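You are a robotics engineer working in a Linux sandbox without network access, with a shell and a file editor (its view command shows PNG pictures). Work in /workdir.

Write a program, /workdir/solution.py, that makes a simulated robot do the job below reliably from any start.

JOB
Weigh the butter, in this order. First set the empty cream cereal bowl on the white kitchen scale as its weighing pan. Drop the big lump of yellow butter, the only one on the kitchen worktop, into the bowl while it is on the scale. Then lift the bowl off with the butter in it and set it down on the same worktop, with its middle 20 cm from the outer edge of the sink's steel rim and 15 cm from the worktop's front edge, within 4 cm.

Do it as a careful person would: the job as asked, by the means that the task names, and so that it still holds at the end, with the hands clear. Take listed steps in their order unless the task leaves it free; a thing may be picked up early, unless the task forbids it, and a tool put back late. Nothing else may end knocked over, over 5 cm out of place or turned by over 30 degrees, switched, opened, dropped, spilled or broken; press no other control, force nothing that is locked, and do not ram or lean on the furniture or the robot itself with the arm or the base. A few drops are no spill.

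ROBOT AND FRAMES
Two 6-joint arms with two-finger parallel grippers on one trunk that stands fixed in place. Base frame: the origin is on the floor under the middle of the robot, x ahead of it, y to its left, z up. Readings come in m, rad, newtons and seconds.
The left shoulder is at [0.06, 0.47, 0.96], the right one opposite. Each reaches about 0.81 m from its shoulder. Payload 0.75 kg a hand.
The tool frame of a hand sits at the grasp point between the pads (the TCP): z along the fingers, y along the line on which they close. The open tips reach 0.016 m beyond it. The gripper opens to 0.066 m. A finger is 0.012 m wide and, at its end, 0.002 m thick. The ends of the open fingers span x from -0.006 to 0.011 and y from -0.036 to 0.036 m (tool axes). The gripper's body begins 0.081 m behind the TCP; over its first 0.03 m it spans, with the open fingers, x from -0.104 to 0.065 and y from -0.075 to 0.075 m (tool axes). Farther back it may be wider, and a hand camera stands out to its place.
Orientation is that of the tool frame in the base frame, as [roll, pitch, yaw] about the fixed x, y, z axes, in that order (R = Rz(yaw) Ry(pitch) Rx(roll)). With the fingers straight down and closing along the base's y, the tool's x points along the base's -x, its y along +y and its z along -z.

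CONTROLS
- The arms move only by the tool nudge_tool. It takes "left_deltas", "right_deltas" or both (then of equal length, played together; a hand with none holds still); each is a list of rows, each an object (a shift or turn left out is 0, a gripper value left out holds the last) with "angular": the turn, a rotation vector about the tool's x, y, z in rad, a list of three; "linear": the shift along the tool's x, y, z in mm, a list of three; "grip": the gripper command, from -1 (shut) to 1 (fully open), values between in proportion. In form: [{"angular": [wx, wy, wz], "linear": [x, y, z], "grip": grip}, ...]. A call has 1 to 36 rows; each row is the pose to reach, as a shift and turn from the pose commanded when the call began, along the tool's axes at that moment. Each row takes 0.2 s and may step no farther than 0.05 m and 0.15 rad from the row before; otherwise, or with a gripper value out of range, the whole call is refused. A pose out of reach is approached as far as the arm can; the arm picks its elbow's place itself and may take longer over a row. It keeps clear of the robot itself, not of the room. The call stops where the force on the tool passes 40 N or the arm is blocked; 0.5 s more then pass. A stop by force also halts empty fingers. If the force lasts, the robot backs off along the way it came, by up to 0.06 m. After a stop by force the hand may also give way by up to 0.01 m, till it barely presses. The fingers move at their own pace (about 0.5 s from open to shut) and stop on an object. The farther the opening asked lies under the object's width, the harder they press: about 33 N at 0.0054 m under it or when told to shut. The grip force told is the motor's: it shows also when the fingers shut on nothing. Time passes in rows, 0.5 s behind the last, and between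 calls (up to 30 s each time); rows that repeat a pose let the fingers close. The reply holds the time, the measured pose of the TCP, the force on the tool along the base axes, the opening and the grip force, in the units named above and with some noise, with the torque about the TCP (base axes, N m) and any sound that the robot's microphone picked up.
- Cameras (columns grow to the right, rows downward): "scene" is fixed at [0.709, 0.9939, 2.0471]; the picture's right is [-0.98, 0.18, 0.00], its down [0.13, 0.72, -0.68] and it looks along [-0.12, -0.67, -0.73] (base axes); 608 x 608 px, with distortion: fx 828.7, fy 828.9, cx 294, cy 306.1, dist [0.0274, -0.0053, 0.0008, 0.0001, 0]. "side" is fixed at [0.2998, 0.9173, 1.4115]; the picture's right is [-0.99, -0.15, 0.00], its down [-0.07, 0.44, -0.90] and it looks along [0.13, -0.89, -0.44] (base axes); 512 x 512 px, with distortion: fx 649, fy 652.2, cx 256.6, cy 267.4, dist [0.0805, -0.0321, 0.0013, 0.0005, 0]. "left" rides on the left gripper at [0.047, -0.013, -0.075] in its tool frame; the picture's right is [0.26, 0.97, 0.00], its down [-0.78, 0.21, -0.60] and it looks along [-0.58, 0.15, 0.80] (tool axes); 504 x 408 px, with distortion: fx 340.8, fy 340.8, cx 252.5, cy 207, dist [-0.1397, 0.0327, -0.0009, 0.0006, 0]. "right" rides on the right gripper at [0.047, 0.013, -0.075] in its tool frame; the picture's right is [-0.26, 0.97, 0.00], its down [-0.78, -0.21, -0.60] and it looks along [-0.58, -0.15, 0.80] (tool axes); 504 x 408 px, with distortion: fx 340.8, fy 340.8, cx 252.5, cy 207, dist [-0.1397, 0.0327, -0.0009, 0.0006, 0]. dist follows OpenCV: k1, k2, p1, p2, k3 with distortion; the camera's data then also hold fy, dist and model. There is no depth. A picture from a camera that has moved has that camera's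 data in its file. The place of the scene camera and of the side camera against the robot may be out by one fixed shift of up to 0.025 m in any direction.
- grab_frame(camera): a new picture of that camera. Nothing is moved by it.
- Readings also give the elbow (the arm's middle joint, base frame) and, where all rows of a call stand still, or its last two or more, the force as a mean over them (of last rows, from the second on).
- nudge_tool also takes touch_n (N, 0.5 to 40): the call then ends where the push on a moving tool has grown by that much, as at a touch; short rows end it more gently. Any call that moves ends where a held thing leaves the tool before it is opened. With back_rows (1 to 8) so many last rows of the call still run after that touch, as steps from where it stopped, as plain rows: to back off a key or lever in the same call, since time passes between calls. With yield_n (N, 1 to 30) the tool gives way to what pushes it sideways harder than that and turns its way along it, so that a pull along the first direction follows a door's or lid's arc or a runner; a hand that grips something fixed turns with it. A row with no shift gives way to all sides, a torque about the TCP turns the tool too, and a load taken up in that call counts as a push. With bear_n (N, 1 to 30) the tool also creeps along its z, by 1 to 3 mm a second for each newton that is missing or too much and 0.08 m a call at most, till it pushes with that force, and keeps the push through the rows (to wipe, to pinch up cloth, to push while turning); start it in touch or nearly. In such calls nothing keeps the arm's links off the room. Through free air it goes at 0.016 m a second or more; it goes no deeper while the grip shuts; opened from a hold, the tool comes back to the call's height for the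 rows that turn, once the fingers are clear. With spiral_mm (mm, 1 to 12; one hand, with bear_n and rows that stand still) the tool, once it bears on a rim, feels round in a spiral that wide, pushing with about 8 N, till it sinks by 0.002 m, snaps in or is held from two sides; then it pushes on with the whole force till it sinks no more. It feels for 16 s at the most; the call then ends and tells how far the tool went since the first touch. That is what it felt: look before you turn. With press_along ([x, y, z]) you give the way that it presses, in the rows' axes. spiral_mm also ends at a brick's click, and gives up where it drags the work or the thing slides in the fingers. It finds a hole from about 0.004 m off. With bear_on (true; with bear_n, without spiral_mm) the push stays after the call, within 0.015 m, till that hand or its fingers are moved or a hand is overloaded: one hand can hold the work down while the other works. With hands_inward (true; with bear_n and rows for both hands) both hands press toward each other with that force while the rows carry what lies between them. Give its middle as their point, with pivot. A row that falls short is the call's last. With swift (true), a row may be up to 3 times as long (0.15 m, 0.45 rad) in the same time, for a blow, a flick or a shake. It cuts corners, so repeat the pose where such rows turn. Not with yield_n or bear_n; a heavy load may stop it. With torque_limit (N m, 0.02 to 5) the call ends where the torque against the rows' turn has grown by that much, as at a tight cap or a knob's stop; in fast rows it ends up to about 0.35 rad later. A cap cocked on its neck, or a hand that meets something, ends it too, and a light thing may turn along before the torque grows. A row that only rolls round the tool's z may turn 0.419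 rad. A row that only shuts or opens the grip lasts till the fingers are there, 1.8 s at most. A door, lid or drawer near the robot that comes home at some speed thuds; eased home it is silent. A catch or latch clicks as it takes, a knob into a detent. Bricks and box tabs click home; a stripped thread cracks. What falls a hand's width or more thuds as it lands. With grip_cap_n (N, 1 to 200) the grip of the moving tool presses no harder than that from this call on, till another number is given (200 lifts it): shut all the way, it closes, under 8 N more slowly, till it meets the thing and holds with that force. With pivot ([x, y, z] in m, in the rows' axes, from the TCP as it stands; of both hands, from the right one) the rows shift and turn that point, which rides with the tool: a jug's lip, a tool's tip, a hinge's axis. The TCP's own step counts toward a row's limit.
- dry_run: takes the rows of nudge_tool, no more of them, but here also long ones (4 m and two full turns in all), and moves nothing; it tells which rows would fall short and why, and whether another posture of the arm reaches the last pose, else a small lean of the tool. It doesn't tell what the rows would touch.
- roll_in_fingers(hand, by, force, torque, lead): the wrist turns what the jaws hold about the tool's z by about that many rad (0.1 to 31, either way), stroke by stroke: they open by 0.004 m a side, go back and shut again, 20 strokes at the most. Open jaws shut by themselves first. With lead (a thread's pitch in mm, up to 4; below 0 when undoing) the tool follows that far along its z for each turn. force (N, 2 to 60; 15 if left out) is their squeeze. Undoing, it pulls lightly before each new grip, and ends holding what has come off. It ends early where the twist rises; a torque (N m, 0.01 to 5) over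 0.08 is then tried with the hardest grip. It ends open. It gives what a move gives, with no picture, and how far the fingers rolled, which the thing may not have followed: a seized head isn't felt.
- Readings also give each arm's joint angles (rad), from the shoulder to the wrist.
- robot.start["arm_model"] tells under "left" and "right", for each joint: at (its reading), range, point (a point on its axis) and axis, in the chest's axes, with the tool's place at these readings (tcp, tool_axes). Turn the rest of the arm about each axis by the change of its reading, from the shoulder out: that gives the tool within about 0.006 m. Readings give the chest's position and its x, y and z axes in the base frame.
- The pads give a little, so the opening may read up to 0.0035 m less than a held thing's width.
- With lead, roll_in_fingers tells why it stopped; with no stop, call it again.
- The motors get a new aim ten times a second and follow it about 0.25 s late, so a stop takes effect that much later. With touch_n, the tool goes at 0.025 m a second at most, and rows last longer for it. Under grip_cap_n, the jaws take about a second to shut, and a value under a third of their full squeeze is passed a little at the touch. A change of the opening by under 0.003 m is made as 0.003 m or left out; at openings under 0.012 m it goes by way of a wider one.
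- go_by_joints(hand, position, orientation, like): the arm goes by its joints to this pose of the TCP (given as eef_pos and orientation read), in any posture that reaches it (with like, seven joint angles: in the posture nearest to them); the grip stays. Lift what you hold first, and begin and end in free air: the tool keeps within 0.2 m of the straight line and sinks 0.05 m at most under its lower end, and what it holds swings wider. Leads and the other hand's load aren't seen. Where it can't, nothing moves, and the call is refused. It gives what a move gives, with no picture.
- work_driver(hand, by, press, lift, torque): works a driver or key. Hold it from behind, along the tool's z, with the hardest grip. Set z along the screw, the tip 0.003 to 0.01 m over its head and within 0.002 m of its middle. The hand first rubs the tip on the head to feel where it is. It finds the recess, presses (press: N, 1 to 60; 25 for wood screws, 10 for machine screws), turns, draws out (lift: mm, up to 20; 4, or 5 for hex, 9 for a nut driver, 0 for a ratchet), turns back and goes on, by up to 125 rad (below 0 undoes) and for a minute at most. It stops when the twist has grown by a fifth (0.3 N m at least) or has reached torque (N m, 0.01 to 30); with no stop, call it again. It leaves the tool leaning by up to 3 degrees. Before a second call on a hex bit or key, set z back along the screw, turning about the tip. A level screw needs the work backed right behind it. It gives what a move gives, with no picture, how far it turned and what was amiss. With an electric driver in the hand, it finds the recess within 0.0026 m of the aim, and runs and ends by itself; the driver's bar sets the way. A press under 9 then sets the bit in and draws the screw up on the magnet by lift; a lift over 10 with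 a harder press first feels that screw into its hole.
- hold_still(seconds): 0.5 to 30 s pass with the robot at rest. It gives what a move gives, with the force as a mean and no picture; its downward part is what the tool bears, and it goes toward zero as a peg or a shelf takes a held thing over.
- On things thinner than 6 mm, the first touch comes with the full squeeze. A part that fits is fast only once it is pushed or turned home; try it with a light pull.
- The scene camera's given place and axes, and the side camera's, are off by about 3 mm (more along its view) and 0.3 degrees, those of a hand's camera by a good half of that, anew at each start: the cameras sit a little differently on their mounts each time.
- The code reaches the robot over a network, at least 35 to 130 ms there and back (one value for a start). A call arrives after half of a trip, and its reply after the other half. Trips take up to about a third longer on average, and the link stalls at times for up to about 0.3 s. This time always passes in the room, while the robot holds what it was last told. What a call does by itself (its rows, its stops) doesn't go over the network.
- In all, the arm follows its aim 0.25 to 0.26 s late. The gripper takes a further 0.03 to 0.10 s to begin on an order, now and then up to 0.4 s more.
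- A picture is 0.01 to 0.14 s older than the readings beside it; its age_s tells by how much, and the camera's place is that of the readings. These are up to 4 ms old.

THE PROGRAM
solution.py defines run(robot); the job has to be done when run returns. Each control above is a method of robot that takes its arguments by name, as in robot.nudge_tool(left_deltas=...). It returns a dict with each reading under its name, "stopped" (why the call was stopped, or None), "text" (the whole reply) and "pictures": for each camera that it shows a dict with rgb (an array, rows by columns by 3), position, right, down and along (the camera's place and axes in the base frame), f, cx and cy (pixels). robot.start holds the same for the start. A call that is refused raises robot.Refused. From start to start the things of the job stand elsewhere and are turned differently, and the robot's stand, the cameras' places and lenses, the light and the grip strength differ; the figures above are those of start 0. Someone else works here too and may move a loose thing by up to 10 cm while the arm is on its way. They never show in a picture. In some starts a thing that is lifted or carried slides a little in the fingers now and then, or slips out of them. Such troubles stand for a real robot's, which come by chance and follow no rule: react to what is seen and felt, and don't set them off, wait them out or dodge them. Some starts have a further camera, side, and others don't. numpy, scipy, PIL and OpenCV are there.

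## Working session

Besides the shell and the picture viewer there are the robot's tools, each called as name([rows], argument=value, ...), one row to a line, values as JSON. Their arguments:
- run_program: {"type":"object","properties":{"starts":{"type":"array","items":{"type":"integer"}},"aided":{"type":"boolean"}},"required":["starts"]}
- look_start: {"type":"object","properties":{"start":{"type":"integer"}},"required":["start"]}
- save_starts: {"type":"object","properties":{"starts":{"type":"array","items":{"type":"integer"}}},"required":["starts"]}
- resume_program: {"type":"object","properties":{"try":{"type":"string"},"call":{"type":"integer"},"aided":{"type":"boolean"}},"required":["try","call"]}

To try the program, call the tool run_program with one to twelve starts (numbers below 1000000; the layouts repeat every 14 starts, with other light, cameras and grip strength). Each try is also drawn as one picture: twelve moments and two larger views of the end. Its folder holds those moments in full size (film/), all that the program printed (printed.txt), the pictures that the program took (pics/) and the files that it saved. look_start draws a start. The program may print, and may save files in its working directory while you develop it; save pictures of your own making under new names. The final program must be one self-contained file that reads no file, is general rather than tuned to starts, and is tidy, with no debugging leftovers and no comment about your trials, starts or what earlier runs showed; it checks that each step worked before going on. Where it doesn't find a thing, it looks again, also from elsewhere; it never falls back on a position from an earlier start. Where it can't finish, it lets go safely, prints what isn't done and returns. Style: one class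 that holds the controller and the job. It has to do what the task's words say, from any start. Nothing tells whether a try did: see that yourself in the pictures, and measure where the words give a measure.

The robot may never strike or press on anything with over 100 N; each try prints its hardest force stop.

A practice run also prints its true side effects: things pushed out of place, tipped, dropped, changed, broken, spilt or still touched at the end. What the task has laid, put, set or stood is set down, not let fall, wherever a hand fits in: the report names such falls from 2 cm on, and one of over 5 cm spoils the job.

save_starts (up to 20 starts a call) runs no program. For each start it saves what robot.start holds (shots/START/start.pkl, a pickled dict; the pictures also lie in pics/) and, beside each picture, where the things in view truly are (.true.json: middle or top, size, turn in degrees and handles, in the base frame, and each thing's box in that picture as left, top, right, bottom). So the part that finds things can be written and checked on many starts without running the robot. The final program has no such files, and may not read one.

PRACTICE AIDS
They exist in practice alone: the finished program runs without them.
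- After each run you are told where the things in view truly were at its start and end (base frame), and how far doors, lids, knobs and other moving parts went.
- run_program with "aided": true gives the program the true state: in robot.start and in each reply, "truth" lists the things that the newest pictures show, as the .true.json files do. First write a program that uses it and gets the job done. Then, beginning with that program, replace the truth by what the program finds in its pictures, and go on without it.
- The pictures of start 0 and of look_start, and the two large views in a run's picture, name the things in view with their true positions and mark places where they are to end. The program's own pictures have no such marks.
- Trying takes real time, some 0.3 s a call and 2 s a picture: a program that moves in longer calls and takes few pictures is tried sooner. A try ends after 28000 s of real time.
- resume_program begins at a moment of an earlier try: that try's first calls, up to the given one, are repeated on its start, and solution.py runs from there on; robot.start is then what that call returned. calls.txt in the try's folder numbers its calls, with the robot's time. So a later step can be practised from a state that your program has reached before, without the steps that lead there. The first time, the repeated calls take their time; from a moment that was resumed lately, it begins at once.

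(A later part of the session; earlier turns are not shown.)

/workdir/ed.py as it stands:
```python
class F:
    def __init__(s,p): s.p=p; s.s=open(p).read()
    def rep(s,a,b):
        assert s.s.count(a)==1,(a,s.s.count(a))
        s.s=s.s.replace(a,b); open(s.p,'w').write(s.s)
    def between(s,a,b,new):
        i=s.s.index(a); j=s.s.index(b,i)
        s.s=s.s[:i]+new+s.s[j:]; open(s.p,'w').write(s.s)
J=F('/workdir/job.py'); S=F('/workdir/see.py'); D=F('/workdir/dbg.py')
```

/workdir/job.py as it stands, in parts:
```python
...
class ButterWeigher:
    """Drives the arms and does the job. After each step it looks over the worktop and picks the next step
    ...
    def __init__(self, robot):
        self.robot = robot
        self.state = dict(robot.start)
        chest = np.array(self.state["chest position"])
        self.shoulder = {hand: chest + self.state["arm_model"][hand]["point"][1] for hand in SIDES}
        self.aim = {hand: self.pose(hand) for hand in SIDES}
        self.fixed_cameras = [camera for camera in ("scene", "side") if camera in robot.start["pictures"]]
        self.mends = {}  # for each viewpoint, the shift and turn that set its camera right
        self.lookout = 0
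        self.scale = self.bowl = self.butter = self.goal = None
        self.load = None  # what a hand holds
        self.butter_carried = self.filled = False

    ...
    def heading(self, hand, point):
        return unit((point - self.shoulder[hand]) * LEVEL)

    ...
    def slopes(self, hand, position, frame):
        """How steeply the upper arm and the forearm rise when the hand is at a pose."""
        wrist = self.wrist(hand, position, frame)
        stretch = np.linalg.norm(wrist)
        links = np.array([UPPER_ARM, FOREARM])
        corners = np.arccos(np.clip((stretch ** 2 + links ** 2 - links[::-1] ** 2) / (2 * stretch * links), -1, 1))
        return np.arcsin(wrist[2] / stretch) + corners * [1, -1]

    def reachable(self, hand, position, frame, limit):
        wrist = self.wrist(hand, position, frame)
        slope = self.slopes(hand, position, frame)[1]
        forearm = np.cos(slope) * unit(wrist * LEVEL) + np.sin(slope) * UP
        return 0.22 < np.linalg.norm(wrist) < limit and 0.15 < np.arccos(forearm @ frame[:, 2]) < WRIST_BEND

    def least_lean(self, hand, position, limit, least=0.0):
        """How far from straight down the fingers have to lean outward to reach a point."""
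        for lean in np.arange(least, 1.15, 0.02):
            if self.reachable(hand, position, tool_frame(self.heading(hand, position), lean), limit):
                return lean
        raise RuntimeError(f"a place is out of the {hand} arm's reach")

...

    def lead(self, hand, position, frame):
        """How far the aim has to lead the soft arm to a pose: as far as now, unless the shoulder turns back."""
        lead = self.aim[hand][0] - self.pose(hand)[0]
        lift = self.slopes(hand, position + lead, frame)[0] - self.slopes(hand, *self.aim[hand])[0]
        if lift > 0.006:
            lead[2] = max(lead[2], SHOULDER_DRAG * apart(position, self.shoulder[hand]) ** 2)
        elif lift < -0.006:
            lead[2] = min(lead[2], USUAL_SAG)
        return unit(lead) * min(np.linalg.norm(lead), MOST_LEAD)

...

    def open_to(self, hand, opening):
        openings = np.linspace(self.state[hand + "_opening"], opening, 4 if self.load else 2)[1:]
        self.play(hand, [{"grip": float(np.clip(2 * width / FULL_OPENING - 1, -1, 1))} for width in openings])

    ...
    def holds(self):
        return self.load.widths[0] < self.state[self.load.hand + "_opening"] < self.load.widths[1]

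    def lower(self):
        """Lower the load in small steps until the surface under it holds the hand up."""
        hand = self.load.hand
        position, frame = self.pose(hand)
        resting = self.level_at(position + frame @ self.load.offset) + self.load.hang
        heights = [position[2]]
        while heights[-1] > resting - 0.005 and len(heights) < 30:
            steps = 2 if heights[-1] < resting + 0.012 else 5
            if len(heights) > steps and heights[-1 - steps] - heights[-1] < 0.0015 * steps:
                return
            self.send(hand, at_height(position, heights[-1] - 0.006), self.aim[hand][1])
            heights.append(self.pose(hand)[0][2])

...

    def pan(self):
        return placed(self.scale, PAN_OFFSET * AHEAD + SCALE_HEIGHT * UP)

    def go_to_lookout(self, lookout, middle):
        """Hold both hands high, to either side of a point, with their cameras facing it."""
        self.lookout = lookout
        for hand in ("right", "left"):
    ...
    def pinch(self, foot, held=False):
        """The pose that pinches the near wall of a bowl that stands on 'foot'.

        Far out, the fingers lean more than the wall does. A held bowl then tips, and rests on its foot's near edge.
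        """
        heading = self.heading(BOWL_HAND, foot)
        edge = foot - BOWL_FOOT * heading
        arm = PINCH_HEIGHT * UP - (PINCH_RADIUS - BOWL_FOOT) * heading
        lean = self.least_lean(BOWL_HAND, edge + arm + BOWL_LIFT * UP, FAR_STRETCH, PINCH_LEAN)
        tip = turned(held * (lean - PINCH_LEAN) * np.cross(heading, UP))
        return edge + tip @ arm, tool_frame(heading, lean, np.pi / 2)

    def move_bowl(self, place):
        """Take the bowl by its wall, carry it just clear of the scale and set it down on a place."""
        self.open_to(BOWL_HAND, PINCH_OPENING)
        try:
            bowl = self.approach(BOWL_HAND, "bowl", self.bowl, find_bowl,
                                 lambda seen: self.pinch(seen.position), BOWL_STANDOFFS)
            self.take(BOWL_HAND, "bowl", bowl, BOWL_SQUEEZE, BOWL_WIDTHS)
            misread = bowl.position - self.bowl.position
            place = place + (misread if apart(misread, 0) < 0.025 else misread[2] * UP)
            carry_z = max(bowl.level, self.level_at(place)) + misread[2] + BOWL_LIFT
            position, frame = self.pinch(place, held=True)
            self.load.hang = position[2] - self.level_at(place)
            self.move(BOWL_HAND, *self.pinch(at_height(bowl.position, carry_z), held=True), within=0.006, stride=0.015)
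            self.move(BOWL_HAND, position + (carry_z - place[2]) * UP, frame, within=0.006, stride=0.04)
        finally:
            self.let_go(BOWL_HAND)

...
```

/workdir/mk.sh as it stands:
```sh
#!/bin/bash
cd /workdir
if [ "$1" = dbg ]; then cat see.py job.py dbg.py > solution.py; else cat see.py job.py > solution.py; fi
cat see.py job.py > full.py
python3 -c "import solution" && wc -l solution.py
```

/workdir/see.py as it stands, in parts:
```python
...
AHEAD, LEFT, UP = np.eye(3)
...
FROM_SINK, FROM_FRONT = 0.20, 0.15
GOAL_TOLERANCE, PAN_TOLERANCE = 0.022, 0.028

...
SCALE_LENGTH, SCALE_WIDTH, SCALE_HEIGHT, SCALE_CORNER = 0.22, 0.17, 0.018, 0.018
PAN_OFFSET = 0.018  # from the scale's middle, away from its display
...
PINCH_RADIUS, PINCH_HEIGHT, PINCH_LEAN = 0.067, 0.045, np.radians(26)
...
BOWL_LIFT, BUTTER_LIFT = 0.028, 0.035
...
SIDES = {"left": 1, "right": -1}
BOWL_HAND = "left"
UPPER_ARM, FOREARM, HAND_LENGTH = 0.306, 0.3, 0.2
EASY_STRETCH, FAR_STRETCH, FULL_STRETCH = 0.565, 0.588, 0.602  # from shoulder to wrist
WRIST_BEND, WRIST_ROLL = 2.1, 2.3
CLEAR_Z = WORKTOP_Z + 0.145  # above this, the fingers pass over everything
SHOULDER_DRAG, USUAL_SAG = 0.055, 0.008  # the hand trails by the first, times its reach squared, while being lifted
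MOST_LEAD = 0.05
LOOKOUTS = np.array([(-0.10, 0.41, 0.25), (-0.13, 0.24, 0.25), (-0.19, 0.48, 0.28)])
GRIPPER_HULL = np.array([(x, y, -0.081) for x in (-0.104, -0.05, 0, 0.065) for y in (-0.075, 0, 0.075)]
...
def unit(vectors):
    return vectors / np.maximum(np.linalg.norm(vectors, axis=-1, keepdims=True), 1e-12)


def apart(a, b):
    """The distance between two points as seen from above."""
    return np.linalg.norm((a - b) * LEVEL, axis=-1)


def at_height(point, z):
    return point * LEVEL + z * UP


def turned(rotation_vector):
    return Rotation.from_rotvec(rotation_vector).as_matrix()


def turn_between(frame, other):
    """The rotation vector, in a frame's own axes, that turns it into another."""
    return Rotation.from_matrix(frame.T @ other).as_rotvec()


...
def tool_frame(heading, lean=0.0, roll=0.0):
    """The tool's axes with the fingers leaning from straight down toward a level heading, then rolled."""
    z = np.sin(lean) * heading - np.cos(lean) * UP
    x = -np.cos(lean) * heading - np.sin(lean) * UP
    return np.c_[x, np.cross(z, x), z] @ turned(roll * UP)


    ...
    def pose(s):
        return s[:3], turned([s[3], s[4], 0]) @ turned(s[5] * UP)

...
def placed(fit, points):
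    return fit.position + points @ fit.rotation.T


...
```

```bash
cd /workdir && for s in 0 11 2; do echo == $s; python3 lg.py 007_start$s 0 400 nudge_tool,survey move_bowl | grep -v "approach\|open_to l r1" | cut -c1-200 ; done
```

```text
== 0
32 SURVEY {'scale': '[554,28,910]', 'bowl': '[543,229,910]', 'butter': '[371,-104,910]', 'goal': '[478,230,910]'} False | true ('[568,30,928]', '[539,235,910]', '[365,-99,910]')
47 move_bowl.take l r3 p[477,267,956] e[2,-2,4] lean26 F6 q3 1.84 op8.4 | bowl[539,235,911] t2 but[365,-99,910] t0
48 move_bowl.move l r3 p[471,270,960] e[-3,1,-20] lean23 F13 q3 1.81 op8.4 | bowl[533,239,912] t1 but[365,-99,910] t0
49 move_bowl.move l r3 p[478,267,981] e[-2,1,-18] lean24 F13 q3 1.74 op8.7 | bowl[541,237,930] t1 but[365,-99,910] t0
50 move_bowl.move l r2 p[476,267,987] e[-2,2,-22] lean23 F14 q3 1.72 op8.7 | bowl[540,237,936] t1 but[365,-99,910] t0
51 move_bowl.move l r3 p[477,267,1004] e[-1,1,-22] lean23 F14 q3 1.67 op8.7 | bowl[541,237,952] t1 but[365,-99,910] t0
52 move_bowl.move l r4 p[483,231,1006] e[-3,3,-5] lean24 F19 q3 1.60 op8.7 | bowl[546,198,956] t1 but[365,-99,910] t0
53 move_bowl.move l r4 p[492,192,1004] e[-3,3,-5] lean25 F19 q3 1.48 op8.7 | bowl[554,155,955] t1 but[365,-99,910] t0
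54 move_bowl.move l r4 p[500,156,1003] e[-3,3,-6] lean25 F25 q3 1.35 op8.7 | bowl[560,116,954] t1 but[365,-99,910] t0
55 move_bowl.move l r4 p[508,118,1003] e[-2,3,-6] lean25 F27 q3 1.18 op8.7 | bowl[566,75,954] t1 but[365,-99,910] t0
56 move_bowl.move l r4 p[516,81,1003] e[-1,4,-6] lean25 F31 q3 0.96 op8.7 | bowl[571,36,954] t1 but[365,-99,910] t0
57 let_go.lower l r2 p[517,80,1002] e[0,2,-1] lean25 F4 q3 0.96 op8.7
58 let_go.lower l r2 p[515,80,1007] e[0,2,-8] lean25 F26 q3 0.94 op8.7
59 let_go.lower l r2 p[516,79,1006] e[0,0,-4] lean25 F11 q3 0.95 op8.7
60 let_go.lower l r2 p[514,82,1005] e[-1,1,-14] lean24 F26 q3 0.94 op8.7
61 let_go.lower l r2 p[516,81,1006] e[-2,1,-8] lean25 F7 q3 0.94 op8.7
62 let_go.open_to l r3 p[517,80,1007] e[0,0,-7] lean25 F17 q3 0.94 op50.0 | bowl[570,36,928] t0 but[365,-99,910] t0
63 back_off.move l r2 p[518,80,1022] e[0,0,-4] lean26 F27 q3 0.90 op50.0
64 back_off.move l r2 p[517,80,1035] e[0,0,-1] lean26 F31 q3 0.85 op50.0
65 back_off.move l r3 p[510,86,1061] e[1,-1,-13] lean25 F20 q3 0.76 op50.0
84 SURVEY {'scale': '[554,28,910]', 'bowl': '[573,32,928]', 'butter': '[371,-104,910]', 'goal': '[478,230,910]'} False | true ('[568,30,928]', '[570,36,928]', '[365,-99,910]')
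145 SURVEY {'scale': '[554,28,910]', 'bowl': '[573,32,928]', 'butter': None, 'goal': '[478,230,910]'} True | true ('[568,30,928]', '[570,36,928]', '[556,16,939]')
161 move_bowl.take l r3 p[519,80,973] e[-1,0,-2] lean25 F18 q3 1.04 op8.2 | bowl[572,36,928] t1 but[561,13,940] t72
162 move_bowl.move l r2 p[518,82,974] e[-2,1,-11] lean25 F27 q3 1.04 op8.2 | bowl[570,37,928] t0 but[559,15,940] t72
163 move_bowl.move l r3 p[520,80,997] e[-1,1,-8] lean25 F27 q3 0.96 op8.9 | bowl[575,35,947] t1 but[584,26,944] t92
164 move_bowl.move l r3 p[518,81,1013] e[0,1,-11] lean25 F29 q3 0.91 op8.9 | bowl[574,36,962] t0 but[583,27,960] t92
165 move_bowl.move l r2 p[519,81,1005] e[1,1,-9] lean25 F14 q3 0.93 op8.9 | bowl[575,36,955] t0 but[583,27,952] t92
166 move_bowl.move l r4 p[501,108,996] e[1,-3,-27] lean23 F25 q3 1.13 op8.9 | bowl[558,65,943] t2 but[567,56,941] t92
167 move_bowl.move l r4 p[486,144,1008] e[2,-2,-24] lean23 F26 q3 1.31 op8.9 | bowl[544,103,954] t2 but[553,95,951] t92
168 move_bowl.move l r4 p[466,174,1008] e[1,-3,-20] lean23 F22 q3 1.49 op8.9 | bowl[525,135,955] t1 but[534,126,953] t92
169 move_bowl.move l r4 p[450,206,1006] e[1,-2,-18] lean24 F21 q3 1.65 op8.9 | bowl[510,169,954] t1 but[520,161,952] t92
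170 move_bowl.move l r4 p[432,238,1007] e[0,-2,-15] lean24 F21 q3 1.78 op8.9 | bowl[494,202,955] t1 but[503,195,952] t92
171 move_bowl.move l r4 p[415,269,1006] e[0,-1,-12] lean24 F18 q3 1.90 op8.7 | bowl[478,237,955] t2 but[489,230,952] t93
172 let_go.lower l r2 p[415,269,1002] e[0,-1,-10] lean24 F15 q3 1.91 op8.7
173 let_go.lower l r2 p[416,268,999] e[0,-1,-7] lean25 F12 q3 1.92 op8.7
174 let_go.lower l r2 p[415,269,994] e[0,-1,-6] lean25 F8 q3 1.94 op8.7
175 let_go.lower l r2 p[415,269,991] e[0,-1,-3] lean25 F7 q3 1.96 op8.7
176 let_go.lower l r2 p[415,269,987] e[-1,0,-1] lean26 F6 q3 1.97 op8.7
177 let_go.lower l r2 p[415,269,983] e[-1,0,1] lean26 F5 q3 1.98 op8.7
178 let_go.lower l r2 p[416,269,978] e[-1,0,1] lean26 F5 q3 1.99 op8.7
179 let_go.lower l r2 p[415,269,972] e[-1,0,1] lean26 F5 q3 2.00 op8.7
180 let_go.lower l r2 p[416,269,966] e[0,0,2] lean26 F5 q3 2.01 op8.7
181 let_go.lower l r2 p[415,269,960] e[0,0,2] lean26 F6 q3 2.03 op8.7
182 let_go.lower l r2 p[417,268,959] e[1,0,7] lean27 F11 q3 2.04 op8.7
183 let_go.lower l r2 p[418,268,958] e[3,-2,12] lean27 F16 q3 2.05 op8.6
184 let_go.open_to l r3 p[418,268,958] e[4,-1,12] lean27 F1 q3 2.05 op49.6 | bowl[482,233,910] t0 but[491,226,907] t91
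185 back_off.move l r2 p[413,270,968] e[-1,1,-12] lean24 F10 q3 2.00 op49.6
186 back_off.move l r2 p[418,268,984] e[-1,1,-10] lean25 F9 q3 1.95 op49.6
187 back_off.move l r2 p[407,274,1007] e[-1,1,-11] lean25 F9 q3 1.94 op49.6
188 back_off.move l r2 p[397,281,1032] e[-1,2,-11] lean25 F10 q3 1.92 op49.6
189 back_off.move l r2 p[387,287,1056] e[1,1,-10] lean25 F11 q3 1.88 op49.6
209 SURVEY {'scale': '[554,28,910]', 'bowl': '[486,227,910]', 'butter': None, 'goal': '[478,230,910]'} True | true ('[568,30,928]', '[482,233,910]', '[491,226,907]')
== 11
32 SURVEY {'scale': '[504,82,910]', 'bowl': '[717,253,910]', 'butter': '[335,-37,910]', 'goal': '[432,279,910]'} False | true ('[518,80,928]', '[712,254,910]', '[333,-39,910]')
46 move_bowl.take l r3 p[644,278,956] e[-3,-1,-3] lean25 F13 q3 1.00 op9.7 | bowl[711,255,912] t3 but[333,-39,910] t0
47 move_bowl.move l r2 p[644,279,962] e[-3,-1,-8] lean25 F27 q3 0.97 op9.7 | bowl[711,256,917] t3 but[333,-39,910] t0
48 move_bowl.move l r3 p[644,279,980] e[-3,0,-8] lean25 F30 q3 0.91 op9.7 | bowl[712,256,935] t3 but[333,-39,910] t0
49 move_bowl.move l r2 p[644,279,990] e[-2,0,-9] lean25 F29 q3 0.87 op9.7 | bowl[711,256,945] t3 but[333,-39,910] t0
50 move_bowl.move l r2 p[644,278,1004] e[-1,0,-7] lean25 F24 q3 0.82 op9.7 | bowl[711,255,960] t3 but[333,-39,910] t0
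51 move_bowl.move l r4 p[617,253,994] e[2,-1,-30] lean22 F32 q3 0.93 op9.2 | bowl[682,226,947] t1 but[333,-39,910] t0
52 move_bowl.move l r4 p[583,230,1006] e[2,1,-28] lean22 F29 q3 1.06 op9.2 | bowl[646,199,959] t1 but[333,-39,910] t0
53 move_bowl.move l r4 p[553,201,1005] e[2,-1,-26] lean23 F26 q3 1.17 op9.2 | bowl[613,166,958] t1 but[333,-39,910] t0
54 move_bowl.move l r4 p[523,179,1006] e[2,-1,-23] lean23 F25 q3 1.26 op9.2 | bowl[581,140,959] t1 but[333,-39,910] t0
55 move_bowl.move l r4 p[491,154,1003] e[1,-2,-23] lean23 F24 q3 1.34 op9.2 | bowl[547,110,957] t1 but[333,-39,910] t0
56 move_bowl.move l r4 p[462,130,1003] e[2,0,-23] lean23 F23 q3 1.38 op8.7 | bowl[515,83,957] t1 but[333,-39,910] t0
57 let_go.lower l r2 p[462,131,1000] e[2,0,-20] lean23 F22 q3 1.39 op8.7
58 let_go.lower l r2 p[462,131,995] e[1,1,-19] lean23 F21 q3 1.41 op8.7
59 let_go.lower l r3 p[461,130,984] e[-1,0,-13] lean24 F13 q3 1.45 op8.7
60 let_go.lower l r2 p[461,130,979] e[-2,0,-7] lean25 F10 q3 1.48 op8.7
61 let_go.lower l r2 p[463,130,978] e[-1,0,-2] lean25 F6 q3 1.48 op8.7
62 let_go.lower l r2 p[463,130,973] e[-1,0,-1] lean25 F8 q3 1.50 op8.7
63 let_go.lower l r2 p[464,130,972] e[1,-1,4] lean26 F16 q3 1.51 op8.7
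64 let_go.lower l r2 p[464,130,972] e[2,-2,10] lean27 F16 q3 1.52 op8.7
65 let_go.open_to l r3 p[464,130,972] e[2,-2,10] lean27 F4 q3 1.52 op49.7 | bowl[517,80,928] t0 but[333,-39,910] t0
66 back_off.move l r3 p[462,132,987] e[0,0,-12] lean25 F9 q3 1.46 op49.7
67 back_off.move l r2 p[463,130,998] e[-1,1,-11] lean25 F10 q3 1.42 op49.7
68 back_off.move l r2 p[457,136,1013] e[0,0,-18] lean24 F9 q3 1.41 op49.7
69 back_off.move l r2 p[449,143,1036] e[1,0,-18] lean24 F8 q3 1.40 op49.7
70 back_off.move l r2 p[442,149,1055] e[1,0,-18] lean24 F8 q3 1.39 op49.7
89 SURVEY {'scale': '[504,82,910]', 'bowl': '[520,80,928]', 'butter': '[335,-37,910]', 'goal': '[432,279,910]'} False | true ('[518,80,928]', '[517,80,928]', '[333,-39,910]')
148 SURVEY {'scale': '[504,82,910]', 'bowl': '[521,80,928]', 'butter': None, 'goal': '[432,279,910]'} True | true ('[518,80,928]', '[517,80,928]', '[525,80,936]')
165 move_bowl.take l r3 p[463,129,972] e[1,-1,4] lean26 F5 q3 1.51 op8.5 | bowl[515,81,930] t3 but[522,82,938] t3
166 move_bowl.move l r3 p[461,131,982] e[-1,1,-15] lean24 F14 q3 1.47 op8.5 | bowl[513,84,938] t1 but[520,85,946] t1
167 move_bowl.move l r2 p[464,129,990] e[-1,1,-10] lean25 F17 q3 1.45 op8.5 | bowl[516,82,946] t2 but[523,83,954] t2
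168 move_bowl.move l r2 p[464,128,1000] e[-1,1,-13] lean25 F16 q3 1.41 op8.5 | bowl[516,81,955] t2 but[523,82,963] t2
169 move_bowl.move l r4 p[448,154,993] e[-1,-4,-20] lean23 F22 q3 1.54 op8.3 | bowl[501,109,947] t0 but[508,110,955] t0
170 move_bowl.move l r4 p[432,190,1003] e[0,-4,-17] lean24 F20 q3 1.68 op8.3 | bowl[488,148,958] t0 but[495,150,966] t0
171 move_bowl.move l r4 p[415,220,1003] e[0,-4,-15] lean24 F18 q3 1.81 op8.3 | bowl[474,183,957] t3 but[481,185,966] t3
172 move_bowl.move l r4 p[398,253,1004] e[-1,-3,-12] lean24 F17 q3 1.93 op8.3 | bowl[459,218,959] t3 but[465,220,967] t3
173 move_bowl.move l r4 p[383,282,1003] e[-1,-4,-10] lean24 F16 q3 2.03 op8.3 | bowl[445,250,958] t3 but[451,252,966] t3
174 move_bowl.move l r4 p[367,315,1004] e[-1,-4,-9] lean25 F15 q3 2.13 op8.3 | bowl[431,285,959] t3 but[437,287,967] t3
175 let_go.lower l r2 p[367,315,1000] e[-1,-4,-6] lean25 F12 q3 2.14 op8.3
176 let_go.lower l r2 p[366,316,996] e[-2,-3,-4] lean25 F10 q3 2.16 op8.3
177 let_go.lower l r2 p[368,316,994] e[-2,-3,-1] lean26 F5 q3 2.17 op8.3
178 let_go.lower l r2 p[367,316,989] e[-3,-2,0] lean26 F4 q3 2.19 op8.3
179 let_go.lower l r2 p[367,315,984] e[-3,-2,2] lean26 F3 q3 2.20 op8.3
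180 let_go.lower l r2 p[368,315,979] e[-3,-2,2] lean26 F4 q3 2.21 op8.3
181 let_go.lower l r2 p[368,315,972] e[-2,-2,2] lean26 F5 q3 2.23 op8.3
182 let_go.lower l r2 p[368,315,966] e[-1,-2,2] lean26 F4 q3 2.24 op8.3
183 let_go.lower l r2 p[368,315,960] e[-1,-2,1] lean26 F4 q3 2.25 op8.3
184 let_go.lower l r2 p[367,315,955] e[-1,-2,3] lean26 F7 q3 2.27 op8.3
185 let_go.lower l r2 p[370,314,954] e[1,-4,8] lean27 F12 q3 2.27 op8.3
186 let_go.lower l r2 p[371,313,953] e[5,-6,12] lean28 F19 q3 2.29 op8.3
187 let_go.open_to l r3 p[371,313,953] e[5,-6,12] lean28 F4 q3 2.29 op49.9 | bowl[438,283,910] t0 but[443,285,918] t0
188 back_off.move l r2 p[363,317,963] e[-3,-2,-9] lean25 F10 q3 2.25 op49.9
189 back_off.move l r2 p[372,314,982] e[-2,-2,-4] lean26 F8 q3 2.19 op49.9
190 back_off.move l r2 p[360,320,1004] e[-1,-2,-9] lean25 F9 q3 2.16 op49.9
191 back_off.move l r2 p[347,326,1032] e[-1,-2,-7] lean25 F10 q3 2.12 op49.9
192 back_off.move l r2 p[334,333,1056] e[-1,-2,-6] lean25 F9 q3 2.09 op49.9
212 SURVEY {'scale': '[504,82,910]', 'bowl': '[443,284,910]', 'butter': None, 'goal': '[432,279,910]'} True | true ('[518,80,928]', '[438,283,910]', '[443,285,918]')
== 2
32 SURVEY {'scale': '[504,79,910]', 'bowl': '[669,280,910]', 'butter': '[566,-73,910]', 'goal': '[430,279,910]'} False | true ('[518,80,928]', '[665,285,910]', '[558,-68,910]')
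46 move_bowl.take l r3 p[594,310,956] e[-4,3,-7] lean25 F18 q3 1.36 op8.8 | bowl[662,290,913] t4 but[558,-68,910] t0
47 move_bowl.move l r3 p[594,310,968] e[-4,3,-19] lean24 F18 q3 1.31 op8.8 | bowl[661,290,923] t3 but[558,-68,910] t0
48 move_bowl.move l r3 p[596,310,984] e[-2,3,-21] lean23 F18 q3 1.25 op8.8 | bowl[663,289,938] t3 but[558,-68,910] t0
49 move_bowl.move l r3 p[593,309,991] e[-2,3,-31] lean22 F13 q3 1.23 op8.8 | bowl[660,289,944] t2 but[558,-68,910] t0
50 move_bowl.move l r2 p[594,309,1001] e[-2,2,-30] lean22 F13 q3 1.19 op8.8 | bowl[661,289,955] t2 but[558,-68,910] t0
51 move_bowl.move l r4 p[575,278,1001] e[2,1,-30] lean22 F26 q3 1.24 op8.8 | bowl[641,253,955] t2 but[558,-68,910] t0
52 move_bowl.move l r4 p[550,250,1002] e[2,1,-30] lean22 F26 q3 1.31 op8.8 | bowl[614,223,954] t2 but[558,-68,910] t0
53 move_bowl.move l r4 p[526,222,1000] e[2,2,-31] lean22 F22 q3 1.36 op8.8 | bowl[588,190,952] t2 but[558,-68,910] t0
54 move_bowl.move l r4 p[505,190,1000] e[2,0,-32] lean22 F24 q3 1.38 op8.8 | bowl[565,154,952] t2 but[558,-68,910] t0
55 move_bowl.move l r4 p[484,163,1001] e[4,1,-31] lean22 F24 q3 1.39 op8.8 | bowl[541,122,954] t2 but[558,-68,910] t0
56 move_bowl.move l r4 p[456,134,999] e[2,2,-33] lean22 F25 q3 1.41 op8.8 | bowl[511,89,951] t2 but[558,-68,910] t0
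57 let_go.lower l r2 p[456,133,995] e[1,1,-31] lean22 F22 q3 1.43 op8.8
58 let_go.lower l r2 p[456,133,991] e[0,0,-29] lean23 F20 q3 1.44 op8.8
59 let_go.lower l r2 p[456,134,987] e[0,1,-27] lean23 F19 q3 1.46 op8.8
60 let_go.lower l r2 p[456,134,985] e[-1,1,-23] lean23 F17 q3 1.47 op8.8
61 let_go.lower l r2 p[457,134,982] e[-1,0,-20] lean23 F13 q3 1.48 op8.8
62 let_go.lower l r2 p[456,135,977] e[-1,2,-19] lean24 F11 q3 1.50 op8.8
63 let_go.lower l r3 p[458,134,973] e[1,1,-6] lean25 F16 q3 1.52 op8.6
64 let_go.lower l r2 p[458,134,972] e[2,1,-1] lean26 F17 q3 1.54 op8.6
65 let_go.lower l r2 p[458,134,971] e[4,1,4] lean27 F19 q3 1.56 op8.6
66 let_go.open_to l r3 p[458,133,971] e[4,0,4] lean27 F2 q3 1.56 op50.0 | bowl[517,87,928] t0 but[558,-68,910] t0
67 back_off.move l r2 p[452,136,980] e[-2,3,-19] lean24 F10 q3 1.51 op50.0
68 back_off.move l r2 p[457,132,995] e[-3,1,-9] lean25 F18 q3 1.46 op50.0
69 back_off.move l r2 p[451,137,1001] e[-2,0,-28] lean23 F10 q3 1.45 op50.0
70 back_off.move l r3 p[443,144,1035] e[0,-2,-28] lean23 F9 q3 1.40 op50.0
71 back_off.move l r2 p[435,150,1057] e[1,-3,-26] lean23 F8 q3 1.39 op50.0
90 SURVEY {'scale': '[504,79,910]', 'bowl': '[522,85,928]', 'butter': '[568,-74,910]', 'goal': '[430,279,910]'} False | true ('[518,80,928]', '[517,87,928]', '[558,-68,910]')
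147 SURVEY {'scale': '[504,79,910]', 'bowl': '[523,85,928]', 'butter': None, 'goal': '[430,279,910]'} True | true ('[518,80,928]', '[517,87,928]', '[518,82,936]')
161 move_bowl.take l r3 p[463,136,971] e[0,-1,-5] lean25 F5 q3 1.52 op8.6 | bowl[515,89,930] t4 but[514,86,938] t4
162 move_bowl.move l r3 p[460,140,974] e[-4,2,-22] lean23 F15 q3 1.50 op8.6 | bowl[511,93,930] t1 but[510,90,938] t1
163 move_bowl.move l r2 p[463,137,984] e[-4,3,-16] lean24 F20 q3 1.47 op8.6 | bowl[514,91,941] t2 but[513,88,949] t2
164 move_bowl.move l r3 p[464,136,999] e[-3,3,-18] lean24 F20 q3 1.41 op8.6 | bowl[516,89,955] t1 but[515,86,963] t1
165 move_bowl.move l r4 p[450,162,986] e[1,-1,-31] lean22 F23 q3 1.55 op8.6 | bowl[503,118,941] t0 but[503,114,949] t0
166 move_bowl.move l r4 p[431,195,1006] e[2,-2,-25] lean23 F21 q3 1.67 op8.6 | bowl[486,153,961] t1 but[486,150,968] t1
167 move_bowl.move l r4 p[410,228,1004] e[-1,-1,-22] lean23 F20 q3 1.82 op8.6 | bowl[466,188,959] t1 but[466,184,967] t1
168 move_bowl.move l r4 p[396,258,1003] e[-1,-1,-19] lean23 F18 q3 1.93 op8.6 | bowl[454,220,959] t1 but[454,217,966] t1
169 move_bowl.move l r4 p[381,288,1005] e[1,0,-16] lean23 F17 q3 2.03 op8.6 | bowl[440,252,960] t1 but[440,249,968] t1
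170 move_bowl.move l r4 p[361,317,1004] e[0,-2,-13] lean24 F17 q3 2.13 op8.6 | bowl[422,283,960] t1 but[422,280,968] t1
171 let_go.lower l r2 p[360,319,999] e[-1,0,-12] lean23 F13 q3 2.15 op8.6
172 let_go.lower l r2 p[361,318,995] e[-1,2,-6] lean24 F7 q3 2.17 op8.6
173 let_go.lower l r2 p[361,317,991] e[-1,2,-4] lean25 F6 q3 2.18 op8.6
174 let_go.lower l r2 p[360,317,986] e[-2,2,-3] lean25 F5 q3 2.20 op8.6
175 let_go.lower l r2 p[361,317,979] e[-3,2,-4] lean25 F4 q3 2.21 op8.6
176 let_go.lower l r2 p[362,316,973] e[-2,1,-3] lean25 F5 q3 2.22 op8.6
177 let_go.lower l r2 p[362,318,968] e[-2,2,-3] lean25 F5 q3 2.24 op8.6
178 let_go.lower l r2 p[361,317,962] e[-2,3,-3] lean25 F5 q3 2.25 op8.6
179 let_go.lower l r2 p[362,316,956] e[-1,2,-3] lean25 F5 q3 2.27 op8.6
180 let_go.lower l r2 p[362,316,953] e[0,1,0] lean26 F10 q3 2.28 op8.6
181 let_go.lower l r2 p[363,315,952] e[2,0,5] lean27 F17 q3 2.29 op8.6
182 let_go.lower l r2 p[363,315,951] e[4,-2,10] lean28 F23 q3 2.30 op8.4
183 let_go.open_to l r3 p[360,318,941] e[0,1,0] lean26 F7 q3 2.32 op50.4 | bowl[427,280,910] t0 but[425,278,918] t0
184 back_off.move l r2 p[356,320,946] e[-4,3,-13] lean24 F11 q3 2.30 op50.4
185 back_off.move l r2 p[359,319,965] e[-4,3,-14] lean24 F11 q3 2.24 op50.4
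186 back_off.move l r2 p[350,321,987] e[-3,1,-15] lean24 F11 q3 2.22 op50.4
187 back_off.move l r2 p[340,327,1011] e[-2,1,-14] lean24 F11 q3 2.19 op50.4
188 back_off.move l r2 p[330,330,1035] e[-2,-1,-12] lean24 F10 q3 2.15 op50.4
189 back_off.move l r2 p[320,337,1056] e[-2,0,-11] lean24 F9 q3 2.11 op50.4
210 SURVEY {'scale': '[504,79,910]', 'bowl': '[430,277,917]', 'butter': None, 'goal': '[430,279,910]'} True | true ('[518,80,928]', '[427,280,910]', '[425,278,918]')
```

```bash
cd /workdir && ./mk.sh dbg >/dev/null && cat > t10.py <<'E'
import lg, numpy as np, full, types
from scipy.spatial.transform import Rotation as Rot
import matplotlib; matplotlib.use('Agg'); import matplotlib.pyplot as plt
E
python3 -c "import matplotlib" 2>&1; cat > t10.py <<'E'
import lg, numpy as np, full, types
from scipy.spatial.transform import Rotation as Rot
np.set_printoptions(precision=3,suppress=True,linewidth=200)
for r in ['006_start0','006_start5','007_start0','007_start11','007_start2','007_start10']:
    L=lg.load(r); job=full.ButterWeigher(types.SimpleNamespace(start=L['start']))
    prev={h:job.slopes(h,*job.pose(h)) for h in('left','right')}
    rec=[]; bad={'left':0,'right':0}
    for e in L['log']:
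        if e['kind']!='nudge_tool': continue
        h='left' if 'left_deltas' in e['kw'] else 'right'; R=e['reply']; row=e['kw'][h+'_deltas'][-1]
        p0,F0=e['aim'][h]; aim=p0+F0@np.array(row.get('linear',[0,0,0]))/1000; FA=F0@full.turned(np.array(row.get('angular',[0,0,0])))
        job.state.update(R); p,F=job.pose(h)
        a=job.slopes(h,aim,FA); m=job.slopes(h,p,F)
        if R['stopped'] or 'short' in R['text']: bad[h]=1
        ds=m[0]-prev[h][0]; de=(m[1]-m[0])-(prev[h][1]-prev[h][0]); prev[h]=m
        load=4e-3<R[h+'_opening']<.02
        if not bad[h] and 'lower' not in e['tags'] and h=='left': rec.append((load,full.apart(p,job.shoulder[h]),ds,de,a[0]-m[0],(a[1]-a[0])-(m[1]-m[0])))
    rec=np.array(rec,float); print(r,len(rec))
    for ld in(0,1):
      for nm,dc,lc in(('sh',2,4),('el',3,5)):
        out=f'  load{ld} {nm}'
        for sg in(1,-1):
            for lo,hi in((.3,.45),(.45,.56),(.56,.8)):
                k=(rec[:,0]==ld)&(rec[:,dc]*sg>.008)&(rec[:,1]>lo)&(rec[:,1]<hi)
                out+=f" | {'+' if sg>0 else '-'} {rec[k,lc].mean()*1000:4.0f}±{rec[k,lc].std()*1000:2.0f}" if k.any() else ' |          '
        print(out)
E
python3 t10.py
```

```text
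Traceback (most recent call last):
  File "<string>", line 1, in <module>
    import matplotlib
ModuleNotFoundError: No module named 'matplotlib'
006_start0 55
  load0 sh | +   16± 8 |           |           | -   -8± 3 | -   -3± 2 | -   -3± 3
  load0 el | +    9± 5 | +    5± 0 | +   -2± 8 | -   -3±10 | -  -16± 0 | -  -11±11
  load1 sh | +   38± 1 | +   44± 6 | +   50± 0 |           |           | -    7± 4
  load1 el |           | +   16± 4 | +    5± 6 | -   -6± 1 | -   -7± 4 | -   -7± 0
006_start5 43
  load0 sh | +   14± 9 | +   27± 0 | +   35± 2 | -   -7± 8 | -   -5± 0 | -   -0± 2
  load0 el | +    1± 0 | +    8± 1 | +   10± 9 | -   -3± 2 | -   -9± 4 | -   -3± 7
  load1 sh |           |           | +   61± 0 |           | -   -0± 2 | -    5± 5
  load1 el | +   15± 4 | +   11± 3 | +   11± 7 |           |           | -  -11± 7
007_start0 53
  load0 sh | +   18± 5 |           |           | -   -7± 3 | -   -2± 2 | -   -0± 1
  load0 el | +   10± 5 |           | +   -2± 4 | -   -4±13 | -  -10± 2 | -  -21± 2
  load1 sh | +   34± 1 | +   43± 6 | +   53± 0 |           | -    1± 2 | -   -1± 0
  load1 el |           | +   12± 4 | +   10± 7 | -   -4± 2 | -   -9± 4 | -  -10± 2
007_start11 55
  load0 sh | +    6± 9 | +   27± 1 |           | -  -26± 0 | -   -5± 2 | -   -7± 1
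  load0 el | +   16± 5 | +    9± 5 | +   16± 3 | -   15± 0 | -  -10± 6 | -   -1± 2
  load1 sh | +   30± 6 | +   46± 4 | +   56± 3 |           |           |          
  load1 el |           | +   14± 0 | +   11± 4 | -   -1± 4 | -   -9± 4 | -  -16± 4
007_start2 53
  load0 sh | +   15±13 | +   42± 0 |           | -   -8± 4 | -    2± 6 |          
  load0 el | +   23± 5 | +   18± 2 |           | -    3± 0 | -    5±10 |          
  load1 sh | +   42± 3 | +   57± 3 |           |           |           |          
  load1 el |           | +   19± 3 |           | -    2± 3 | -    2± 7 |          
007_start10 40
  load0 sh | +   22± 0 |           | +   50± 2 | -    2± 0 | -    4± 0 | -    4± 3
  load0 el | +    6± 4 |           | +   22± 5 |           | -    5± 0 | -    3± 7
  load1 sh |           |           | +   58± 0 |           |           | -   14± 1
  load1 el |           |           | +   20± 3 |           |           | -    1± 4
```

```bash
cd /workdir && cp job.py job_v1.py && cp see.py see_v1.py && cat > e1.py <<'E'
from ed import *
J.rep('''        self.aim = {hand: self.pose(hand) for hand in SIDES}
''','''        self.aim = {hand: self.pose(hand) for hand in SIDES}
        self.sag = dict.fromkeys(SIDES, 0.0)  # how far each shoulder lies under its aim while it sinks
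''')
J.rep('''        """How far from straight down the fingers have to lean outward to reach a point."""
        for lean in np.arange(least, 1.15, 0.02):
            if self.reachable(hand, position, tool_frame(self.heading(hand, position), lean), limit):
''','''        """How far from straight down the fingers have to lean outward to reach a point."""
        for lean in np.arange(least, 1.15, 0.02):
            frame = tool_frame(self.heading(hand, position), lean)
            if self.reachable(hand, position, frame, limit if lean < EASY_LEAN else FAR_STRETCH):
''')
J.between('    def lead(self','    def open_to','''    def aim_for(self, hand, position, frame):
        """The aim that brings the soft arm to a pose. It leads the hand as far as it does now; where the
        shoulder has to turn back, it is swung on about the shoulder through the play that friction gives."""
        (here, here_frame), (aim, aim_frame) = self.pose(hand), self.aim[hand]
        slope = self.slopes(hand, here, here_frame)[0]
        lag, rise = self.slopes(hand, aim, aim_frame)[0] - slope, self.slopes(hand, position, frame)[0] - slope
        play = SHOULDER_PLAY * apart(here, self.shoulder[hand]) * (1.3 if self.load else 1)
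        self.sag[hand] = np.clip(self.sag[hand], lag - play, lag)
        swing = self.sag[hand] + play * (rise > 0) - lag if abs(rise) > 0.008 else 0
        swing = turned(swing * np.cross(self.heading(hand, here), UP))
        aim = self.shoulder[hand] + swing @ (position + capped(aim - here, MOST_LEAD) - self.shoulder[hand])
        frame = swing @ frame @ turned(capped(turn_between(here_frame, aim_frame), MOST_TURN_LEAD))
        wrist = self.wrist(hand, aim, frame)
        return aim - wrist + capped(wrist, FULL_STRETCH), frame

    def send(self, hand, position, frame):
        """Send a hand toward a pose in a straight line; tells whether the move was stopped."""
        (start, start_frame), (aim, aim_frame) = self.aim[hand], self.aim_for(hand, position, frame)
        shift, turn = start_frame.T @ (aim - start), turn_between(start_frame, aim_frame)
        pace = 0.015 if self.load else 0.035
        count = min(int(max(np.linalg.norm(shift) / pace, np.linalg.norm(turn) / (3.7 * pace))) + 1, 35)
        rows = [{"linear": (1000 * share * shift).tolist(), "angular": (share * turn).tolist()}
                for share in np.r_[np.linspace(0, 1, count + 1)[1:], 1]]
        if self.play(hand, rows):
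            self.aim[hand] = aim, aim_frame
        return bool(self.state["stopped"])

    def move(self, hand, position, frame=None, within=0.015, stride=1.0):
        """Bring a hand to a pose, mending its course by the readings after each stride.

        In a stretched arm, friction alone can read as a force that stops it, so a stop there counts for less.
        """
        start, start_frame = self.pose(hand)
        turn = np.zeros(3) if frame is None else turn_between(start_frame, frame)
        strides, stops = int(np.linalg.norm(position - start) / stride) + 1, 0
        for done in range(1, strides + 4):
            share = min(done / strides, 1)
            if self.send(hand, start + share * (position - start), start_frame @ turned(share * turn)):
                stops += 1 if np.linalg.norm(self.wrist(hand, *self.pose(hand))) > STIFF_STRETCH else 2
            if self.load and not self.holds():
                raise RuntimeError(f"the {self.load.name} slipped out of the fingers")
            if stops > 3:
                raise RuntimeError(f"the {hand} arm is blocked")
            miss = np.linalg.norm(position - self.pose(hand)[0])
            if share == 1 and miss < within:
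                return
        if miss > within + 0.015:
            raise RuntimeError(f"the {hand} hand did not get to its place")

''')
J.rep('steps = 2 if heights[-1] < resting + 0.012 else 5','steps = 2 if heights[-1] < resting + 0.012 else 6')
J.rep('self.send(hand, at_height(position, heights[-1] - 0.006), self.aim[hand][1])','self.send(hand, at_height(position, heights[-1] - 0.006), frame)')
J.rep('''    def pan(self):
        return placed(self.scale, PAN_OFFSET * AHEAD + SCALE_HEIGHT * UP)
''','''    def pan(self):
        """The bowl's place on the scale: the pan's middle, or a little short of it where that is far to reach."""
        middle = placed(self.scale, PAN_OFFSET * AHEAD + SCALE_HEIGHT * UP)
        short = np.clip(apart(middle, self.shoulder[BOWL_HAND]) - EASY_REACH, 0, MOST_SHORT)
        return middle - short * self.heading(BOWL_HAND, middle)
''')
J.rep('edge + arm + BOWL_LIFT * UP, FAR_STRETCH, PINCH_LEAN)','edge + arm + BOWL_LIFT * UP, EASY_STRETCH, PINCH_LEAN)')
J.rep('''            self.move(BOWL_HAND, *self.pinch(at_height(bowl.position, carry_z), held=True), within=0.006, stride=0.015)
''','''            lifted = self.pinch(bowl.position, held=True)[0][2] + carry_z - bowl.position[2]
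            self.move(BOWL_HAND, at_height(self.pose(BOWL_HAND)[0], lifted), within=0.006, stride=0.015)
''')
S.rep('GOAL_TOLERANCE, PAN_TOLERANCE = 0.022, 0.028','GOAL_TOLERANCE, PAN_TOLERANCE = 0.022, 0.022')
S.rep('EASY_STRETCH, FAR_STRETCH, FULL_STRETCH = 0.565, 0.588, 0.602  # from shoulder to wrist\n',
 'STIFF_STRETCH, EASY_STRETCH, FAR_STRETCH, FULL_STRETCH = 0.55, 0.565, 0.588, 0.602  # from shoulder to wrist\nEASY_LEAN, EASY_REACH, MOST_SHORT = 0.76, 0.70, 0.018\n')
S.between('SHOULDER_DRAG, USUAL_SAG','LOOKOUTS =','''SHOULDER_PLAY = 0.055  # radians for each metre of reach
MOST_LEAD, MOST_TURN_LEAD = 0.06, 0.12
''')
S.rep('''def apart(a, b):''','''def capped(vector, length):
    return unit(vector) * min(np.linalg.norm(vector), length)


def apart(a, b):''')
E
python3 e1.py && ./mk.sh dbg && grep -n "self.aim" job.py
```

```text
933 solution.py
14:        self.aim = {hand: self.pose(hand) for hand in SIDES}
67:            self.aim[hand] = self.pose(hand)
74:        (here, here_frame), (aim, aim_frame) = self.pose(hand), self.aim[hand]
88:        (start, start_frame), (aim, aim_frame) = self.aim[hand], self.aim_for(hand, position, frame)
95:            self.aim[hand] = aim, aim_frame
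327:                turn = np.linalg.norm(turn_between(self.aim[hand][1], frame))
```

run_program(starts=[10,0,5], aided=true)

```text
start 10: the program ran to its end; ended at 169 s after 161 calls; force stops 0; side effects: none; picture: runs/009_start10/film.png
truly, at the start (base frame, m): cereal bowl middle [0.638, 0.139, 0.944], turned -96.0 degrees; kitchen scale pan top [0.518, -0.12, 0.928], turned -90.0 degrees; butter piece middle [0.528, -0.314, 0.939], turned -71.0 degrees; right kitchen unit worktop top [0.588, -0.347, 0.91], turned -90.0 degrees; kitchen scale tare button middle [0.414, -0.175, 0.929], slid to -0.0 (shut 0.0, open 0.002); kitchen scale middle [0.5, -0.12, 0.919], turned -90.0 degrees; oven mode dial middle [0.265, 0.055, 0.806], turned to 0.0 degrees (shut 0.0, open 270.0); oven temperature dial middle [0.265, -0.285, 0.806], turned to 0.0 degrees (shut 0.0, open 260.0); bar of soap middle [0.46, 0.96, 0.925], turned 100.0 degrees
truly, at the end (base frame, m): cereal bowl middle [0.422, 0.069, 0.944], turned -121.0 degrees; kitchen scale pan top [0.518, -0.12, 0.928], turned -90.0 degrees; butter piece middle [0.422, 0.076, 0.947], turned -49.0 degrees; right kitchen unit worktop top [0.588, -0.347, 0.91], turned -90.0 degrees; tea towel middle [0.45, -0.482, 0.913], its own corners [[0.617, -0.596, 0.911], [0.615, -0.591, 0.913], [0.609, -0.592, 0.914], [0.604, -0.592, 0.916]], 26% lying open; cake tin middle [0.5, -0.78, 0.947], turned 90.0 degrees; sieve middle [0.72, -0.48, 0.956], turned 90.0 degrees; kitchen scale tare button middle [0.414, -0.175, 0.929], slid to -0.0 (shut 0.0, open 0.002); tap spout middle [0.75, 0.55, 1.182], turned to 0.0 degrees (shut 0.0, open 60.0)
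truly, parts that move: kitchen scale tare button slides from 0 (shut) to 2 (open) mm: -0 at the start, -0 to -0 on the way, -0 at the end; oven mode dial turns from 0 (shut) to 270 (open) degrees: 0 at the start, 0 to 0 on the way, 0 at the end; oven temperature dial turns from 0 (shut) to 260 (open) degrees: 0 at the start, 0 to 0 on the way, 0 at the end; tap spout turns from 0 (shut) to 60 (open) degrees: 0 at the start, 0 to 0 on the way, 0 at the end; tap lever turns from 0 (shut) to 40 (open) degrees: -0 at the start, -0 to -0 on the way, -0 at the end
Done: the bowl with the butter stands 0.7 cm from its place.

start 0: the program ran to its end; ended at 206 s after 182 calls; force stops 0; side effects: none; picture: runs/009_start0/film.png
truly, at the start (base frame, m): cereal bowl middle [0.539, 0.235, 0.944], turned 163.0 degrees; kitchen scale pan top [0.568, 0.03, 0.928], turned -90.0 degrees; butter piece middle [0.365, -0.099, 0.939], turned -145.0 degrees; right kitchen unit worktop top [0.638, -0.197, 0.91], turned -90.0 degrees; tea towel middle [0.5, -0.332, 0.913], its own corners [[0.667, -0.446, 0.911], [0.665, -0.441, 0.913], [0.658, -0.442, 0.914], [0.654, -0.442, 0.916]], 26% lying open; cake tin middle [0.55, -0.63, 0.947], turned 90.0 degrees; oven mode dial middle [0.315, 0.205, 0.806], turned to 0.0 degrees (shut 0.0, open 270.0); kitchen scale tare button middle [0.464, -0.025, 0.929], slid to -0.0 (shut 0.0, open 0.002); kitchen scale middle [0.55, 0.03, 0.919], turned -90.0 degrees
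truly, at the end (base frame, m): cereal bowl middle [0.482, 0.234, 0.944], turned 161.0 degrees; kitchen scale pan top [0.568, 0.03, 0.928], turned -90.0 degrees; butter piece middle [0.489, 0.239, 0.947], turned 135.0 degrees; right kitchen unit worktop top [0.638, -0.197, 0.91], turned -90.0 degrees; tea towel middle [0.5, -0.332, 0.913], its own corners [[0.667, -0.446, 0.911], [0.665, -0.441, 0.913], [0.658, -0.442, 0.914], [0.654, -0.442, 0.916]], 26% lying open; cake tin middle [0.55, -0.63, 0.947], turned 90.0 degrees; sieve middle [0.77, -0.33, 0.956], turned 90.0 degrees; kitchen scale tare button middle [0.464, -0.025, 0.929], slid to -0.0 (shut 0.0, open 0.002); oven mode dial middle [0.315, 0.205, 0.806], turned to 0.0 degrees (shut 0.0, open 270.0)
truly, parts that move: oven mode dial turns from 0 (shut) to 270 (open) degrees: 0 at the start, 0 to 0 on the way, 0 at the end; kitchen scale tare button slides from 0 (shut) to 2 (open) mm: -0 at the start, -0 to -0 on the way, -0 at the end; tap spout turns from 0 (shut) to 60 (open) degrees: 0 at the start, 0 to 0 on the way, 0 at the end; oven temperature dial turns from 0 (shut) to 260 (open) degrees: 0 at the start, 0 to 0 on the way, 0 at the end; oven door turns from 0 (shut) to 88 (open) degrees: -0 at the start, -0 to -0 on the way, -0 at the end
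Trouble in dropping the butter into the bowl: the butter slipped out of the fingers.
Done: the bowl with the butter stands 0.9 cm from its place.

start 5: the program ran to its end; ended at 155 s after 156 calls; force stops 0; side effects: none; picture: runs/009_start5/film.png
truly, at the start (base frame, m): cereal bowl middle [0.598, 0.248, 0.944], turned -33.0 degrees; kitchen scale pan top [0.618, -0.02, 0.928], turned -90.0 degrees; butter piece middle [0.451, -0.18, 0.939], turned -102.0 degrees; right kitchen unit worktop top [0.688, -0.247, 0.91], turned -90.0 degrees; tea towel middle [0.55, -0.382, 0.913], its own corners [[0.717, -0.496, 0.911], [0.715, -0.491, 0.913], [0.708, -0.492, 0.914], [0.704, -0.492, 0.916]], 26% lying open; oven mode dial middle [0.365, 0.155, 0.806], turned to 0.0 degrees (shut 0.0, open 270.0); cake tin middle [0.6, -0.68, 0.947], turned 90.0 degrees; kitchen scale tare button middle [0.514, -0.075, 0.929], slid to -0.0 (shut 0.0, open 0.002)
truly, at the end (base frame, m): cereal bowl middle [0.524, 0.182, 0.944], turned -35.0 degrees; kitchen scale pan top [0.618, -0.02, 0.928], turned -90.0 degrees; butter piece middle [0.517, 0.184, 0.935], turned -95.0 degrees; right kitchen unit worktop top [0.688, -0.247, 0.91], turned -90.0 degrees; tea towel middle [0.55, -0.382, 0.913], its own corners [[0.717, -0.496, 0.911], [0.715, -0.491, 0.913], [0.708, -0.492, 0.914], [0.704, -0.492, 0.916]], 26% lying open; cake tin middle [0.6, -0.68, 0.947], turned 90.0 degrees; sieve middle [0.82, -0.38, 0.956], turned 90.0 degrees; tap spout middle [0.85, 0.65, 1.182], turned to 0.0 degrees (shut 0.0, open 60.0); kitchen scale tare button middle [0.514, -0.075, 0.929], slid to -0.0 (shut 0.0, open 0.002)
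truly, parts that move: oven mode dial turns from 0 (shut) to 270 (open) degrees: 0 at the start, 0 to 0 on the way, 0 at the end; kitchen scale tare button slides from 0 (shut) to 2 (open) mm: -0 at the start, -0 to -0 on the way, -0 at the end; oven temperature dial turns from 0 (shut) to 260 (open) degrees: 0 at the start, 0 to 0 on the way, 0 at the end; oven door turns from 0 (shut) to 88 (open) degrees: -0 at the start, -0 to -0 on the way, -0 at the end; tap spout turns from 0 (shut) to 60 (open) degrees: 0 at the start, 0 to 0 on the way, 0 at the end
Done: the bowl with the butter stands 0.8 cm from its place.
```

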